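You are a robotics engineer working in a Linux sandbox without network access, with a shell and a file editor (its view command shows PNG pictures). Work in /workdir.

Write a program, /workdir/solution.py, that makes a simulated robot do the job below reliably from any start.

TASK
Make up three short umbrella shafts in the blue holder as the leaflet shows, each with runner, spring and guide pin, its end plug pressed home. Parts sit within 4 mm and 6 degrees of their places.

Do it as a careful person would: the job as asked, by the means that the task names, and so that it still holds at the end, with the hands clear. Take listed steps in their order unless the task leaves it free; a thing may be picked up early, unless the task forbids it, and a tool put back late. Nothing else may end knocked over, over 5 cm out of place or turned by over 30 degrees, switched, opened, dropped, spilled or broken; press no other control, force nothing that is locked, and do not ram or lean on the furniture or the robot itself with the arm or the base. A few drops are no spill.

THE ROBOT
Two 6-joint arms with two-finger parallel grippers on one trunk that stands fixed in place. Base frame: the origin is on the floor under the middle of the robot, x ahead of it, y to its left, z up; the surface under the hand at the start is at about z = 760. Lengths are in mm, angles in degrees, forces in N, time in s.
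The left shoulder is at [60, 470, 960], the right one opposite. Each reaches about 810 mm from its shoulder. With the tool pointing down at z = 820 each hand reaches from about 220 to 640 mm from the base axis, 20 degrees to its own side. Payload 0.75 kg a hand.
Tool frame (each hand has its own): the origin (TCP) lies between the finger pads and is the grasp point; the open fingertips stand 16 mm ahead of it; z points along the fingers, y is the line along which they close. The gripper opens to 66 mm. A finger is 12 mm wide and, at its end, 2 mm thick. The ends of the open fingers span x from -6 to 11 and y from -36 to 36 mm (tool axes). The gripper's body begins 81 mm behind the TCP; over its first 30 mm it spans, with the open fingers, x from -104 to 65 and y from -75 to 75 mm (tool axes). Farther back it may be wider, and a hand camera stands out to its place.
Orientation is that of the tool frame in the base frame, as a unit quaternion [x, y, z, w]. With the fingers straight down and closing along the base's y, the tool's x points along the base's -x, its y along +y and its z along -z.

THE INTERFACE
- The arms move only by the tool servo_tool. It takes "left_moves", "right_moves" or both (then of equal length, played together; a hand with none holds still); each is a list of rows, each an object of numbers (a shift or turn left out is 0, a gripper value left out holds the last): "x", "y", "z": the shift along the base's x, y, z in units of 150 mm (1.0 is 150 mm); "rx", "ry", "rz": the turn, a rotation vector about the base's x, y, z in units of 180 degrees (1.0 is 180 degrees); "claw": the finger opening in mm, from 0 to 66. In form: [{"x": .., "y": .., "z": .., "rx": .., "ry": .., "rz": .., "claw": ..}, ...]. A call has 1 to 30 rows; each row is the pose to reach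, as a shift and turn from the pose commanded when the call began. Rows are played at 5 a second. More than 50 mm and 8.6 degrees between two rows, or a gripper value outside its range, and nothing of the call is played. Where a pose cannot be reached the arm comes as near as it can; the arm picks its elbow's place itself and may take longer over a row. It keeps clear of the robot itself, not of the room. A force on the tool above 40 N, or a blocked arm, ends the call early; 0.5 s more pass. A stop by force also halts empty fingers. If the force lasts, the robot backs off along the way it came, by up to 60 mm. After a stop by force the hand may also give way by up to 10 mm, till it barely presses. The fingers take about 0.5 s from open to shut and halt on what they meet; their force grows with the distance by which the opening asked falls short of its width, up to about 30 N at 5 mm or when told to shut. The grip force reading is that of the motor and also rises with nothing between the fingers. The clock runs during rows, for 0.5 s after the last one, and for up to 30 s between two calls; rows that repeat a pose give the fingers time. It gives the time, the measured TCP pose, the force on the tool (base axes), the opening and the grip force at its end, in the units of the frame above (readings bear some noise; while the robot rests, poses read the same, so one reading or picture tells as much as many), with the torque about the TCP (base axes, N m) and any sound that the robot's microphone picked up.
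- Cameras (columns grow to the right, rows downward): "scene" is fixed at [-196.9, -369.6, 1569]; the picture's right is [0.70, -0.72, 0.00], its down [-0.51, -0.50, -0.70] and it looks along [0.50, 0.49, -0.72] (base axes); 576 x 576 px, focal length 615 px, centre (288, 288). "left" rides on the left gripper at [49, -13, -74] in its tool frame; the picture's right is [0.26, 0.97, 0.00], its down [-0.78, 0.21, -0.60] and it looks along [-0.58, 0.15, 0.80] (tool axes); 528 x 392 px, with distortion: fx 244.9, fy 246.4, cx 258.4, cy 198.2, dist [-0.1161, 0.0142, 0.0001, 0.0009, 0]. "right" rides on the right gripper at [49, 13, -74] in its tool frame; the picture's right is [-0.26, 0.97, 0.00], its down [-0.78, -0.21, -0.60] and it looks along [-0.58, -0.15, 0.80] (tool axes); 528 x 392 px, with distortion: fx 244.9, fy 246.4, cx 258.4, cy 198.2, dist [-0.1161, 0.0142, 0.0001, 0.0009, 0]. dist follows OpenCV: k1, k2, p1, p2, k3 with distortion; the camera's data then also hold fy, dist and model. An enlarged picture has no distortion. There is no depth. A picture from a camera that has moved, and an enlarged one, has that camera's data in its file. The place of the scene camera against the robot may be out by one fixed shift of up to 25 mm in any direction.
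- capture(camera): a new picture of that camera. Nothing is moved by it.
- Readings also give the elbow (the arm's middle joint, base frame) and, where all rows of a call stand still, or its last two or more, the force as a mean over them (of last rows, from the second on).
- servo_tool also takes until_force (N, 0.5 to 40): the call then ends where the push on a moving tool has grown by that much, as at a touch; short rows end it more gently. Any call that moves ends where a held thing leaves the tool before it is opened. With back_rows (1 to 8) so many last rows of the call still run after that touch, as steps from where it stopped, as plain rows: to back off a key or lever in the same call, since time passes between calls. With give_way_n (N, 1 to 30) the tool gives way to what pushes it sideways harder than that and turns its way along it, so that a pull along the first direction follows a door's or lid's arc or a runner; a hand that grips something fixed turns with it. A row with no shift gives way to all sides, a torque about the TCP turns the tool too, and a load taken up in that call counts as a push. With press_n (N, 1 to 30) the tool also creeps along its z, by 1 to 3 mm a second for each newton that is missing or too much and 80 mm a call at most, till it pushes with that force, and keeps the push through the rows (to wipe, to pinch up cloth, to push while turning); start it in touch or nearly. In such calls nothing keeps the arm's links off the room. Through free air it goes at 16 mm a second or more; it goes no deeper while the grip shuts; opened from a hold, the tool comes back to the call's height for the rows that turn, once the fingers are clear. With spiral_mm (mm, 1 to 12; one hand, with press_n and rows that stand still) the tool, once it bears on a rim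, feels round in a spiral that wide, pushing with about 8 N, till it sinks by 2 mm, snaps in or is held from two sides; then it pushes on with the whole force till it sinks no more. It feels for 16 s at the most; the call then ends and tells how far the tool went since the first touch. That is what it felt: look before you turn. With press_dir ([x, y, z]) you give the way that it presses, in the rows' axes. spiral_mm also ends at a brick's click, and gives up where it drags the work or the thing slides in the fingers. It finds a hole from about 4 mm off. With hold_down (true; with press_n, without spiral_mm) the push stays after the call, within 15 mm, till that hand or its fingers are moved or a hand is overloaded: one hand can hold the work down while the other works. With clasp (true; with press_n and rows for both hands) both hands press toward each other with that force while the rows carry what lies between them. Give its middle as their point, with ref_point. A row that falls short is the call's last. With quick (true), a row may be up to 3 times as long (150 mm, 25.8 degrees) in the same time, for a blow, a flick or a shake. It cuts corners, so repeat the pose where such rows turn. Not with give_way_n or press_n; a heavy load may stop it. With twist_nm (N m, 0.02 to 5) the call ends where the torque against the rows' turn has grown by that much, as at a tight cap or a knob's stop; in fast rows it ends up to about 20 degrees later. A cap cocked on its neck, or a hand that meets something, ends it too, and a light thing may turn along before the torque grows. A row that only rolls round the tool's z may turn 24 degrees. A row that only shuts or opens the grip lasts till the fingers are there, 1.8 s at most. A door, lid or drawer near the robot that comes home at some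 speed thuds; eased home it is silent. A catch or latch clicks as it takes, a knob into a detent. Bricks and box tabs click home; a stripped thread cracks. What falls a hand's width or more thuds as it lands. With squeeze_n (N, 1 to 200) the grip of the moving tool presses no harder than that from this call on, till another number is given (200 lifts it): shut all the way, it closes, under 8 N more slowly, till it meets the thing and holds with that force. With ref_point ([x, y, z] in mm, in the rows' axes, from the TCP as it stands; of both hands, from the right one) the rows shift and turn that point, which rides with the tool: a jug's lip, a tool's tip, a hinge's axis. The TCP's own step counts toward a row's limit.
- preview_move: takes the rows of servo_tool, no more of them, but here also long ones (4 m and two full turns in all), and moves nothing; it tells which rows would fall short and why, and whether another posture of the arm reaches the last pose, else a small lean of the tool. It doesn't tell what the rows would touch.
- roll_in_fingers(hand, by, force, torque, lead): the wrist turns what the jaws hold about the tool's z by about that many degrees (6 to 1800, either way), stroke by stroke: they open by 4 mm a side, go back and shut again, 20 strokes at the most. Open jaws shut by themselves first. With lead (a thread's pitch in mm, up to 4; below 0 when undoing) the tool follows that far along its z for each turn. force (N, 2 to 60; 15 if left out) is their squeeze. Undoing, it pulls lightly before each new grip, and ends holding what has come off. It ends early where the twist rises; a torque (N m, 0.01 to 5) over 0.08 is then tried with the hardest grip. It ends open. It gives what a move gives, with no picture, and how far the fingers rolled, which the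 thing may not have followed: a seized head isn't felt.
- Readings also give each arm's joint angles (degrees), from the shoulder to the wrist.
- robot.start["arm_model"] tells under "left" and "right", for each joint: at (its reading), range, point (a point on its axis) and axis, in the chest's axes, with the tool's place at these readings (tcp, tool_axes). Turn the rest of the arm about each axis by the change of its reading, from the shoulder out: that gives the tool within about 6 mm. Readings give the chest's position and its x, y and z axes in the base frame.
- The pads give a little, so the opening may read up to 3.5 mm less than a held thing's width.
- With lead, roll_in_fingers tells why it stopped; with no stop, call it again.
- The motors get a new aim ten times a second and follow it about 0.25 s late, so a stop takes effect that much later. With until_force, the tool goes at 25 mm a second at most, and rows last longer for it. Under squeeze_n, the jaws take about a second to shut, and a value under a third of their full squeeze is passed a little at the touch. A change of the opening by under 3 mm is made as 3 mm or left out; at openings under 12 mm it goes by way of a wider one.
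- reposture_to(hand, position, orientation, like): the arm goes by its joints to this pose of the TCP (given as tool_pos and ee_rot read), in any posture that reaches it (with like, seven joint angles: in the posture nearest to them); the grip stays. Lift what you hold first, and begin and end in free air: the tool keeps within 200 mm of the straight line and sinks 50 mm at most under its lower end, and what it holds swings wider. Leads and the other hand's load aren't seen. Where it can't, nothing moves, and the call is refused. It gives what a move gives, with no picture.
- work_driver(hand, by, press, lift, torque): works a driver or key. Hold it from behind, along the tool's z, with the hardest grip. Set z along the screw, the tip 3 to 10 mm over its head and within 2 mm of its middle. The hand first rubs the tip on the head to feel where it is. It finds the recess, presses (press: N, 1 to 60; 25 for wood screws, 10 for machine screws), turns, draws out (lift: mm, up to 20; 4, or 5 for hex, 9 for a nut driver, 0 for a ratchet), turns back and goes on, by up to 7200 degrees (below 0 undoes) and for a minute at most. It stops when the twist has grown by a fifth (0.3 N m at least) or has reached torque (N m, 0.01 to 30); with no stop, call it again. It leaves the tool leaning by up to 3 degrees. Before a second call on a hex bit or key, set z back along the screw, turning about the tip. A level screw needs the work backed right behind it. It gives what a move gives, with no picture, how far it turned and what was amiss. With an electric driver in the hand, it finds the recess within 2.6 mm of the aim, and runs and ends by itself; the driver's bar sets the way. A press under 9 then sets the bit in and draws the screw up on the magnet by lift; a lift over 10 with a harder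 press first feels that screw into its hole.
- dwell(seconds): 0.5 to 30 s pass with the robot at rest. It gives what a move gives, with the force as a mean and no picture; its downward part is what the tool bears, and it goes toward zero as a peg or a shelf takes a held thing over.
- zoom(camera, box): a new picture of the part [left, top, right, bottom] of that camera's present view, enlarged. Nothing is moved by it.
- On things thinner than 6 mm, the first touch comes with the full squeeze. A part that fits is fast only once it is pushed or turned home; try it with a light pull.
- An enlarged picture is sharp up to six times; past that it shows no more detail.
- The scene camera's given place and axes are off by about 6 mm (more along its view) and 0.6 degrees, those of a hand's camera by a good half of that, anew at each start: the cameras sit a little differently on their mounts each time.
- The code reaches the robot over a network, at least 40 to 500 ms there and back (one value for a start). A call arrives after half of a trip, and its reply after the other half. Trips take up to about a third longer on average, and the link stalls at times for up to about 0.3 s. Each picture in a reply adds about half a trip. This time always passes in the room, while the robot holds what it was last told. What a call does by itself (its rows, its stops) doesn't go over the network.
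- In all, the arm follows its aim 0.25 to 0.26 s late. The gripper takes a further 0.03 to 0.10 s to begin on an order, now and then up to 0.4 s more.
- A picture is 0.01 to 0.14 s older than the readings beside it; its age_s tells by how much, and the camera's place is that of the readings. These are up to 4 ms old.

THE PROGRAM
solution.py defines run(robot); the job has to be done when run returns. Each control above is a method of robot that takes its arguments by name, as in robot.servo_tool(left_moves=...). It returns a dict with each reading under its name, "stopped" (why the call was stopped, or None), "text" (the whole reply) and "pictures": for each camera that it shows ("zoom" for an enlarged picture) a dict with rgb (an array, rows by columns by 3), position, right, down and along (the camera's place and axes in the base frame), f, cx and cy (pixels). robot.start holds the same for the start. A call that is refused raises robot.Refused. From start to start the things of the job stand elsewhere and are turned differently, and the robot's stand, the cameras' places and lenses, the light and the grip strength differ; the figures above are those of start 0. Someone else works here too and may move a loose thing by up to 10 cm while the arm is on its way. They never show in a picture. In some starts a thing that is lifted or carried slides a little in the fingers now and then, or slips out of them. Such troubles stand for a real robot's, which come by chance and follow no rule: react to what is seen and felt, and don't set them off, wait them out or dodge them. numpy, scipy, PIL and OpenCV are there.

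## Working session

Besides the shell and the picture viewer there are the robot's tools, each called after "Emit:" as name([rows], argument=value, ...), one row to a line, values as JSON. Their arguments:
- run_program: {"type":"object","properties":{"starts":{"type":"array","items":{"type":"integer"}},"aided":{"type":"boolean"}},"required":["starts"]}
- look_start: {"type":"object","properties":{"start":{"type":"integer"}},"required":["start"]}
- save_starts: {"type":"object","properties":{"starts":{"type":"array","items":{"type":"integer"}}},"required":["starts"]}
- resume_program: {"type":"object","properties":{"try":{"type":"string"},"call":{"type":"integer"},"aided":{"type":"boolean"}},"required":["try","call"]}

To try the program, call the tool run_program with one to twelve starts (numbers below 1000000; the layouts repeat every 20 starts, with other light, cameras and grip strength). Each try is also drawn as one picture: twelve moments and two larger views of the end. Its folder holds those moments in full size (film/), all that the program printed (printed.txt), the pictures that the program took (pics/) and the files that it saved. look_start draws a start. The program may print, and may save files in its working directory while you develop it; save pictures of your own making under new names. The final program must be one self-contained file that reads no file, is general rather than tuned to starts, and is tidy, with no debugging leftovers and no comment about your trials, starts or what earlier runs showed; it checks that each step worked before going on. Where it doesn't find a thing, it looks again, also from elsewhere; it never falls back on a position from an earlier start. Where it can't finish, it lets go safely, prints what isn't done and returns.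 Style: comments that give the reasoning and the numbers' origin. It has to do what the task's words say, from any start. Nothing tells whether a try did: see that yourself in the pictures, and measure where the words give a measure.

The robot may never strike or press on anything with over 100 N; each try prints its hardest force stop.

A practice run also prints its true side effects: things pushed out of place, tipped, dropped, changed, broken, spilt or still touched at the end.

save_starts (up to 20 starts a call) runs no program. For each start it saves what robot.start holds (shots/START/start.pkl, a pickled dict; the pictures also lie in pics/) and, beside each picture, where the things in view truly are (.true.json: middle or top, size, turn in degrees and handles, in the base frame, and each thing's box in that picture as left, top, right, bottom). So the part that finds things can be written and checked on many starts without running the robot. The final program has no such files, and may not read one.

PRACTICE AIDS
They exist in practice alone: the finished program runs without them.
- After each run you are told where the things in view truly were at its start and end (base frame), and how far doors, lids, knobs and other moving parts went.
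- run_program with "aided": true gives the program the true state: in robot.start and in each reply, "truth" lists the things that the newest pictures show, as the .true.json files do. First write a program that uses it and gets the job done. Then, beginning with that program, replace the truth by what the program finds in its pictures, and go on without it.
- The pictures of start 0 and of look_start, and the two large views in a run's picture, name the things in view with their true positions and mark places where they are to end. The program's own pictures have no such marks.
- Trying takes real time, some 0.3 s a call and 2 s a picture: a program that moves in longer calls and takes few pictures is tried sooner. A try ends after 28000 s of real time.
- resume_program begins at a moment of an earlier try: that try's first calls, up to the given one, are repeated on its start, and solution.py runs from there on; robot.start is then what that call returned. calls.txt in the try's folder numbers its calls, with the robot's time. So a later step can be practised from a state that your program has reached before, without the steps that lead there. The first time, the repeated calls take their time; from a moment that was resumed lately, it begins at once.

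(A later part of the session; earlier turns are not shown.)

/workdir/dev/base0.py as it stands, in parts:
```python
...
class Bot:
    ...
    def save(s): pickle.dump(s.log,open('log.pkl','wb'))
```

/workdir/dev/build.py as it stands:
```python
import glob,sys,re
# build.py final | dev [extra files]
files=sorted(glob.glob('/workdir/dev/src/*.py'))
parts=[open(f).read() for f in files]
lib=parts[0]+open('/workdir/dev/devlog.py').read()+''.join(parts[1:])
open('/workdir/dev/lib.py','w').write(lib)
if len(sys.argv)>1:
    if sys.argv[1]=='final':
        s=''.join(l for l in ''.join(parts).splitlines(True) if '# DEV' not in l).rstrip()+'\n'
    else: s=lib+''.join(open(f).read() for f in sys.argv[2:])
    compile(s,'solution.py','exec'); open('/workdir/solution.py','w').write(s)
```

Emit:
run_program(starts=[37,45,48,50], aided=true)

```text
start 37: the program ran to its end; ended at 2947 s after 971 calls; force stops 0; side effects: none; picture: runs/023_start37/film.png
truly, at the start (base frame, mm): short shaft middle [269.0, 231.0, 780.0], turned 12.0 degrees; wide runner middle [337.0, 90.0, 776.0], turned -90.0 degrees; short spring middle [281.0, -184.0, 780.0], turned 0.0 degrees; white guide pin middle [418.0, -134.0, 790.0], turned -83.0 degrees; short shaft middle [305.0, 239.0, 780.0], turned 12.0 degrees; wide runner middle [337.0, -5.0, 776.0], turned -93.0 degrees; short spring middle [318.0, -184.0, 780.0], turned 0.0 degrees; white guide pin middle [423.0, -179.0, 790.0], turned -83.0 degrees; short shaft middle [341.0, 246.0, 780.0], turned 12.0 degrees; wide runner middle [369.0, -79.0, 776.0], turned -30.0 degrees; short spring middle [355.0, -184.0, 780.0], turned 0.0 degrees; white guide pin middle [429.0, -224.0, 790.0], turned -83.0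 degrees; grey end plug middle [317.0, 110.0, 769.0], turned -168.0 degrees; grey end plug middle [279.0, 67.0, 778.0], turned -100.0 degrees; grey end plug middle [341.0, 44.0, 769.0], turned -87.0 degrees; wooden guide block middle [424.0, -179.0, 772.0], turned -83.0 degrees
truly, at the end (base frame, mm): short shaft middle [412.0, -40.0, 843.0], turned 21.0 degrees; wide runner middle [412.0, 99.0, 832.0], turned 32.0 degrees; short spring middle [411.0, 31.0, 836.0], turned -16.0 degrees; white guide pin middle [412.0, 100.0, 881.0], turned 165.0 degrees; short shaft middle [412.0, 30.0, 843.0], turned 29.0 degrees; wide runner middle [411.0, 30.0, 832.0], turned -93.0 degrees; short spring middle [412.0, -41.0, 836.0], turned -32.0 degrees; white guide pin middle [412.0, -40.0, 881.0], turned 94.0 degrees; short shaft middle [412.0, 100.0, 843.0], turned -141.0 degrees; wide runner middle [412.0, -39.0, 832.0], turned 94.0 degrees; short spring middle [412.0, 99.0, 836.0], turned 129.0 degrees; grey end plug middle [412.0, 100.0, 920.0], turned 90.0 degrees; grey end plug middle [412.0, -40.0, 920.0], turned 162.0 degrees; grey end plug middle [412.0, 30.0, 920.0], turned -12.0 degrees; leaflet middle [493.0, 370.0, 893.0], turned -90.0 degrees; wooden shaft rest middle [306.0, 239.0, 771.0], turned -78.0 degrees
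Trying again: no good hold of the end plug was found.
Trying again: injected stop.
Trying again: injected stop.
SOUND 455 heard: thud
SOUND 493 heard: thud
Trying again: injected stop.
Trying again: injected stop.
Trying again: injected stop.
SOUND 839 heard: snap
SOUND 901 heard: snap
SOUND 962 heard: snap
All three shafts are made up.

start 45: the program ran to its end; ended at 1668 s after 275 calls; force stops 0; side effects: none; picture: runs/023_start45/film.png
truly, at the start (base frame, mm): short shaft middle [263.0, 260.0, 780.0], turned -2.0 degrees; wide runner middle [336.0, 83.0, 776.0], turned -52.0 degrees; short spring middle [280.0, -177.0, 780.0], turned 5.0 degrees; white guide pin middle [437.0, -110.0, 790.0], turned -90.0 degrees; short shaft middle [300.0, 259.0, 780.0], turned -2.0 degrees; wide runner middle [321.0, -4.0, 776.0], turned -107.0 degrees; short spring middle [316.0, -174.0, 780.0], turned 5.0 degrees; white guide pin middle [437.0, -155.0, 790.0], turned -90.0 degrees; short shaft middle [337.0, 257.0, 780.0], turned -2.0 degrees; wide runner middle [310.0, -57.0, 776.0], turned -30.0 degrees; short spring middle [353.0, -171.0, 780.0], turned 5.0 degrees; white guide pin middle [437.0, -200.0, 790.0], turned -90.0 degrees; grey end plug middle [258.0, 140.0, 778.0], turned -81.0 degrees; grey end plug middle [265.0, 95.0, 778.0], turned -81.0 degrees; grey end plug middle [240.0, -42.0, 769.0], turned 173.0 degrees; wooden plug block middle [265.0, 95.0, 768.0], turned -81.0 degrees
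truly, at the end (base frame, mm): short shaft middle [263.0, 260.0, 780.0], turned -2.0 degrees; wide runner middle [336.0, 83.0, 776.0], turned -52.0 degrees; short spring middle [280.0, -177.0, 780.0], turned 5.0 degrees; white guide pin middle [437.0, -110.0, 790.0], turned -90.0 degrees; short shaft middle [300.0, 259.0, 780.0], turned -2.0 degrees; wide runner middle [321.0, -4.0, 776.0], turned -107.0 degrees; short spring middle [316.0, -174.0, 780.0], turned 5.0 degrees; white guide pin middle [437.0, -155.0, 790.0], turned -90.0 degrees; short shaft middle [381.0, 237.0, 769.0], turned 177.0 degrees; wide runner middle [310.0, -57.0, 776.0], turned -30.0 degrees; short spring middle [353.0, -171.0, 780.0], turned 5.0 degrees; white guide pin middle [437.0, -200.0, 790.0], turned -90.0 degrees; grey end plug middle [258.0, 140.0, 778.0], turned -81.0 degrees; grey end plug middle [265.0, 95.0, 778.0], turned -81.0 degrees; grey end plug middle [240.0, -42.0, 769.0], turned 173.0 degrees; leaflet middle [495.0, 370.0, 893.0], turned -92.0 degrees
Trying again: injected stop.
Trying again: no good hold of the shaft was found.
Trying again: no good hold of the shaft was found.
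Trying again: no good hold of the shaft was found.
Trying again: no good hold of the shaft was found.
Trying again: no good hold of the shaft was found.
Trying again: no good hold of the shaft was found.
Stopped: no good hold of the shaft was found.
Not done: shaft 1, shaft 2, shaft 3, runner 1, runner 2, runner 3, spring 1, spring 2, spring 3, guide pin 1, guide pin 2, guide pin 3, end plug 1, end plug 2, end plug 3.

start 48: the program ran to its end; ended at 3647 s after 964 calls; force stops 0; side effects: none; picture: runs/023_start48/film.png
truly, at the start (base frame, mm): short shaft middle [269.0, 296.0, 780.0], turned -1.0 degrees; wide runner middle [342.0, 80.0, 776.0], turned -179.0 degrees; short spring middle [253.0, -203.0, 780.0], turned 2.0 degrees; white guide pin middle [426.0, -142.0, 790.0], turned -102.0 degrees; short shaft middle [306.0, 296.0, 780.0], turned -1.0 degrees; wide runner middle [336.0, 33.0, 776.0], turned -91.0 degrees; short spring middle [290.0, -202.0, 780.0], turned 2.0 degrees; white guide pin middle [417.0, -186.0, 790.0], turned -102.0 degrees; short shaft middle [343.0, 295.0, 780.0], turned -1.0 degrees; wide runner middle [333.0, -23.0, 776.0], turned 119.0 degrees; short spring middle [327.0, -201.0, 780.0], turned 2.0 degrees; white guide pin middle [408.0, -231.0, 790.0], turned -102.0 degrees; grey end plug middle [349.0, 185.0, 769.0], turned 15.0 degrees; grey end plug middle [261.0, 66.0, 778.0], turned -93.0 degrees; grey end plug middle [340.0, -81.0, 769.0], turned 178.0 degrees; wooden guide block middle [418.0, -187.0, 772.0], turned -102.0 degrees
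truly, at the end (base frame, mm): short shaft middle [412.0, -40.0, 843.0], turned 21.0 degrees; wide runner middle [412.0, 99.0, 832.0], turned 144.0 degrees; white guide pin middle [412.0, 30.0, 881.0], turned 106.0 degrees; short shaft middle [412.0, 30.0, 843.0], turned -64.0 degrees; wide runner middle [412.0, -39.0, 832.0], turned 37.0 degrees; short spring middle [412.0, 31.0, 836.0], turned -99.0 degrees; white guide pin middle [412.0, -40.0, 881.0], turned 111.0 degrees; short shaft middle [412.0, 100.0, 843.0], turned 12.0 degrees; wide runner middle [412.0, 31.0, 832.0], turned 124.0 degrees; short spring middle [412.0, -40.0, 836.0], turned 21.0 degrees; white guide pin middle [461.0, -174.0, 763.0], turned -170.0 degrees; grey end plug middle [343.0, 187.0, 769.0], turned 160.0 degrees; grey end plug middle [261.0, 66.0, 778.0], turned -93.0 degrees; grey end plug middle [340.0, -81.0, 769.0], turned 178.0 degrees; leaflet middle [493.0, 370.0, 893.0], turned -90.0 degrees; wooden shaft rest middle [306.0, 296.0, 771.0], turned -91.0 degrees
Trying again: injected stop.
Trying again: injected stop.
Trying again: injected stop.
SOUND 632 heard: thud
SOUND 665 heard: thud
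Trying again: injected stop.
Trying again: no good hold of the guide pin was found.
Trying again: no good hold of the guide pin was found.
Trying again: no good hold of the guide pin was found.
Trying again: no good hold of the guide pin was found.
Trying again: no good hold of the guide pin was found.
Trying again: no good hold of the guide pin was found.
Trying again: no good hold of the guide pin was found.
Stopped: no good hold of the guide pin was found.
Not done: guide pin 3, end plug 1, end plug 2, end plug 3.

start 50: the program ran to its end; ended at 2208 s after 751 calls; force stops 0; side effects: none; picture: runs/023_start50/film.png
truly, at the start (base frame, mm): short shaft middle [299.0, 264.0, 780.0], turned 4.0 degrees; wide runner middle [535.0, 145.0, 776.0], turned -138.0 degrees; short spring middle [307.0, -141.0, 780.0], turned 4.0 degrees; white guide pin middle [446.0, -89.0, 790.0], turned -91.0 degrees; short shaft middle [336.0, 267.0, 780.0], turned 4.0 degrees; wide runner middle [370.0, 114.0, 776.0], turned -121.0 degrees; short spring middle [343.0, -139.0, 780.0], turned 4.0 degrees; white guide pin middle [445.0, -134.0, 790.0], turned -91.0 degrees; short shaft middle [373.0, 269.0, 780.0], turned 4.0 degrees; wide runner middle [378.0, 28.0, 776.0], turned 74.0 degrees; short spring middle [380.0, -136.0, 780.0], turned 4.0 degrees; white guide pin middle [445.0, -179.0, 790.0], turned -91.0 degrees; grey end plug middle [452.0, 32.0, 777.0], turned -153.0 degrees; grey end plug middle [305.0, 78.0, 778.0], turned -90.0 degrees; grey end plug middle [344.0, -43.0, 769.0], turned 161.0 degrees; wooden spring rest middle [343.0, -139.0, 771.0], turned -86.0 degrees
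truly, at the end (base frame, mm): short shaft middle [493.0, 23.0, 795.0], turned 143.0 degrees; wide runner middle [356.0, 157.0, 776.0], turned -122.0 degrees; short spring middle [307.0, -141.0, 780.0], turned 4.0 degrees; white guide pin middle [446.0, -89.0, 790.0], turned -91.0 degrees; short shaft middle [501.0, 75.0, 775.0], turned 124.0 degrees; wide runner middle [418.0, 83.0, 776.0], turned -119.0 degrees; short spring middle [343.0, -139.0, 780.0], turned 4.0 degrees; white guide pin middle [445.0, -134.0, 790.0], turned -91.0 degrees; short shaft middle [552.0, 30.0, 784.0], turned -60.0 degrees; wide runner middle [378.0, 28.0, 776.0], turned 74.0 degrees; short spring middle [380.0, -136.0, 780.0], turned 4.0 degrees; white guide pin middle [445.0, -179.0, 790.0], turned -91.0 degrees; grey end plug middle [360.0, 68.0, 769.0], turned 82.0 degrees; grey end plug middle [305.0, 78.0, 778.0], turned -90.0 degrees; grey end plug middle [356.0, -31.0, 769.0], turned 90.0 degrees; leaflet middle [543.0, 435.0, 893.0], turned -90.0 degrees
Trying again: the shaft fell beside its place.
Trying again: the shaft is not where it was last seen.
Trying again: injected stop.
Trying again: no room for the right hand's camera.
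Trying again: the shaft is not where it was last seen.
Trying again: no room for the right hand's camera.
Trying again: the shaft is not where it was last seen.
Stopped: no good hold of the shaft was found.
Not done: shaft 1, shaft 2, shaft 3, runner 1, runner 2, runner 3, spring 1, spring 2, spring 3, guide pin 1, guide pin 2, guide pin 3, end plug 1, end plug 2, end plug 3.
```

```bash
cd /workdir/runs; cut -c1-150 023_start50/say.txt | head -110; ls -la 023_start50/log.pkl
```

```text
80 228s leaflet 7.4
86 289s present runner 1 [72.7,65.4,16.1] [0.0,-0.0,1.0] inf left
86 302s   shift 1.3
104 367s present runner 1 [-106.3,77.6,16.1] [0.0,0.0,1.0] 0.1 left
111 399s present end plug 1 [-157.0,-1.9,19.7] [-0.0,0.0,1.0] 1.5 left
116 420s present end plug 1 [-118.5,-123.2,9.6] [-0.3,-0.9,-0.0] 2.9 right
116 435s   shift 0.8
132 496s present end plug 1 [-106.5,-111.0,9.7] [-1.0,0.0,0.0] 0.4 left
136 510s present end plug 1 [-10.5,-47.6,17.4] [0.9,0.5,-0.0] inf left
136 527s   shift 3.4
154 604s present end plug 1 [-102.4,-12.2,9.0] [-1.0,0.1,0.0] 1.0 left
158 629s present shaft 0 [-164.0,185.9,20.6] [0.1,-1.0,-0.0] 0.2 left
170 674s    v55 95/77 75/91 moved [-0.2,1.2,-0.2] [0.2,-0.1] mouth [-0.0,-0.0] off [-1.7,0.6] 14.9
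173 681s    v57 97/77 68/83 moved [-0.0,-0.1,-0.1] [-0.2,0.1] mouth [-0.0,-0.0] off [0.4,1.7] 6.3
177 689s    settled [0.4,-0.1] 1.7 aim [0.0,0.0]
178 691s    poked [-0.1,0.2] -3.1
180 693s    v59 89/74 81/86 moved [0.2,0.2,0.2] [0.2,0.2] mouth [-0.0,-0.0] off [0.1,0.4] -2.9
181 698s    led [3.9,0.8] -5.8 [-2.7,5.4,1.5]
196 739s    settled [1.7,0.7] -2.8 aim [0.0,0.0]
197 742s    poked [3.4,1.7] -9.6
212 777s    settled [1.1,0.7] -2.4 aim [-0.4,-0.3]
213 779s    poked [3.6,1.9] -10.1
228 811s    settled [-0.2,-0.6] -0.2 aim [-0.6,-0.4]
229 814s    poked [3.4,1.4] -8.6
244 852s    settled [0.6,0.5] -2.1 aim [-0.5,0.2]
245 855s    poked [3.0,2.0] -9.7
260 892s    settled [0.1,-0.1] -2.0 aim [-0.7,-0.4]
261 896s    poked [2.9,1.8] -11.5
276 931s    settled [0.6,-0.7] -0.7 aim [-0.3,-0.2]
277 934s    poked [2.9,1.2] -8.8
292 970s    settled [-0.2,-2.0] 0.8 aim [-1.0,-0.9]
293 972s    poked [2.5,-2.4] -1.0
307 1007s    settled [-0.3,0.8] -1.2 aim [-0.1,0.8]
308 1010s    poked [4.9,3.4] -8.3
323 1046s    settled [1.2,-0.3] -1.7 aim [0.5,0.1]
324 1050s    poked [5.3,0.2] -2.8
338 1085s    settled [-0.7,-0.6] -1.5 aim [-1.3,-0.6]
339 1087s    poked [2.2,-1.1] -1.9
353 1118s    settled [-0.9,0.5] -2.3 aim [-1.6,0.8]
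354 1121s    poked [2.9,-0.1] -3.1
368 1155s    settled [0.7,-0.6] -2.0 aim [-0.4,-0.5]
369 1158s    poked [5.1,-0.7] -3.9
383 1192s    settled [0.6,1.0] -3.9 aim [-0.3,0.9]
384 1195s    poked [1.8,-1.1] -2.8
398 1226s    settled [-0.1,-0.3] -3.9 aim [-0.3,-0.8]
399 1229s    poked [-3.4,0.2] -18.1
414 1272s    settled [-0.2,-1.6] 1.5 aim [-0.9,0.5]
415 1275s    poked [-0.3,-0.6] -5.6
430 1319s    settled [0.2,-0.3] -1.6 aim [0.2,0.0]
431 1322s    poked [1.2,-1.5] -6.9
446 1359s    settled [-1.7,1.2] -1.6 aim [-1.8,1.0]
447 1362s    poked [-1.5,-0.4] -6.9
462 1406s    settled [-1.3,0.2] -4.5 aim [-0.8,-0.3]
463 1409s    poked [-1.1,-1.2] -9.0
464 1413s    led [-0.9,-2.6] -14.7 [-4.7,8.6,-0.5]
465 1417s    led [-5.5,-3.6] -32.2 [6.7,-17.0,-3.0]
469 1427s    rest v61 24/17 0.20 -19.6 -31.5
475 1451s    rest v63 18/11 0.15 -87.4 -24.7
475 1451s TROUBLE the shaft fell beside its place
488 1504s found shaft [-25.1,-81.6,55.1] [-0.9,-0.4,0.3]
493 1533s TROUBLE the shaft is not where it was last seen
615 1984s found shaft [31.6,-53.9,36.9] [0.9,0.4,-0.3]
621 2014s present shaft 0 [-90.4,190.7,20.1] [0.1,-1.0,0.0] 1.3 left
630 2049s FAULT shaft 3/39 [-70.7,167.6,60.8] [0.1,-1.0,0.0]
632 2053s TROUBLE injected stop
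644 2097s found shaft [-45.0,171.1,9.5] [0.1,-1.0,-0.0]
649 2125s present shaft 0 [-44.9,171.1,9.5] [0.1,-1.0,-0.0] 2.6 left
658 2173s TROUBLE no room for the right hand's camera
662 2227s   narrow plain_way 2
666 2258s TROUBLE the shaft is not where it was last seen
694 2368s found shaft [51.5,-69.7,15.1] [-0.9,-0.5,-0.1]
700 2401s present shaft 0 [-127.6,188.1,20.0] [0.1,-1.0,0.0] 1.2 left
709 2444s TROUBLE no room for the right hand's camera
717 2500s TROUBLE the shaft is not where it was last seen
729 2545s found shaft [38.6,-4.8,15.5] [0.8,0.6,-0.1]
734 2570s present shaft 0 [39.1,-4.6,15.4] [0.8,0.6,-0.1] inf left
734 2622s   shift inf
739 2657s present shaft 0 [39.1,-4.8,15.2] [0.8,0.6,-0.1] inf left
739 2706s   shift inf
744 2743s present shaft 0 [39.2,-4.5,15.9] [0.8,0.6,-0.1] inf left
744 2794s   shift inf
749 2821s present shaft 0 [38.6,-4.6,15.7] [0.8,0.6,-0.1] inf left
749 2879s   shift inf
749 2879s TROUBLE no good hold of the shaft was found
751 2897s END
-rw-r--r-- 1 agent agent 48147168 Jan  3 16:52 023_start50/log.pkl
```

View /workdir/runs/023_start50/film.png

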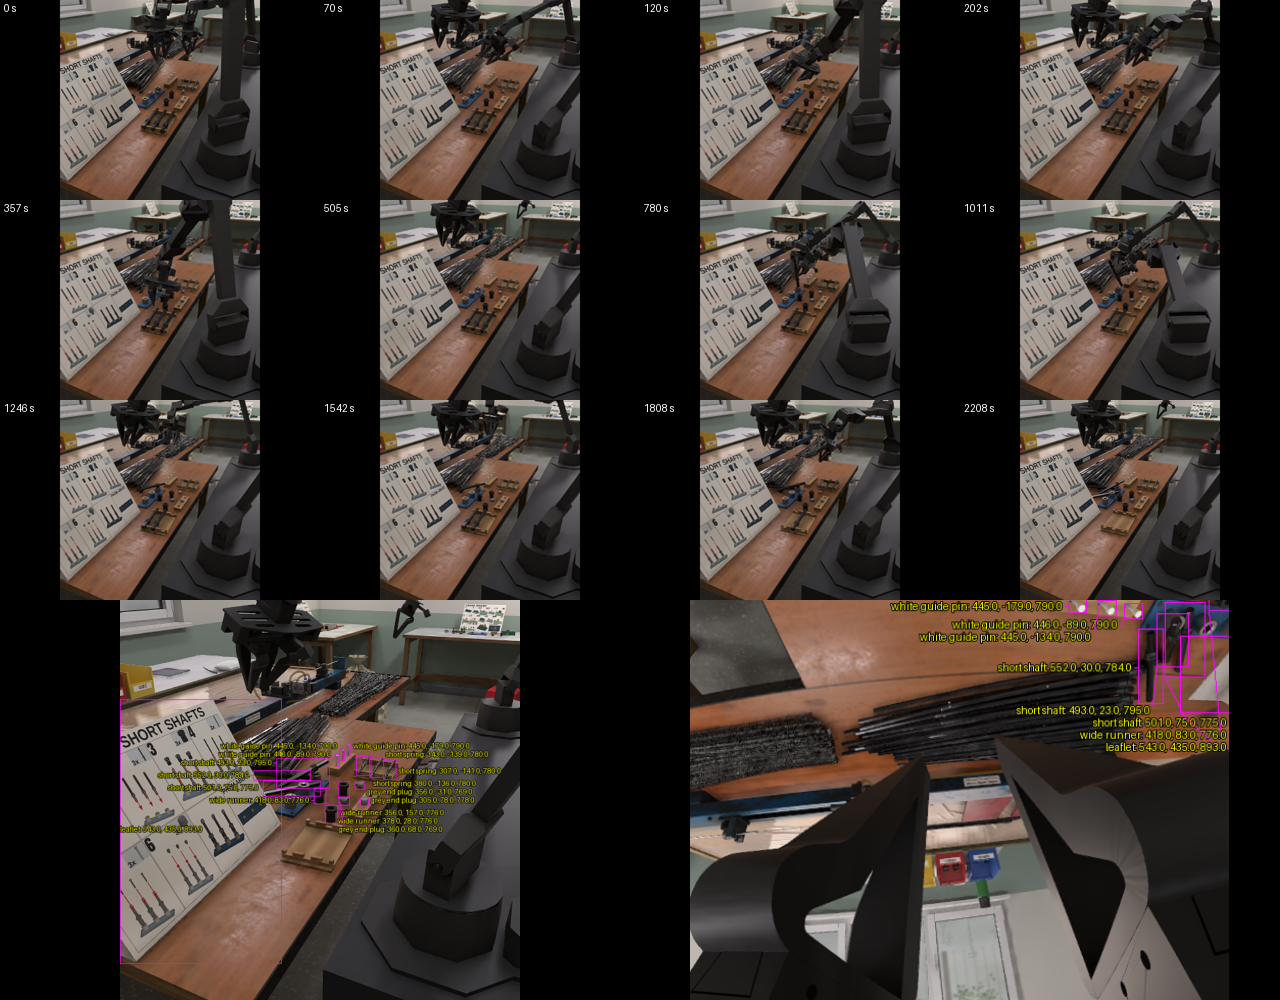

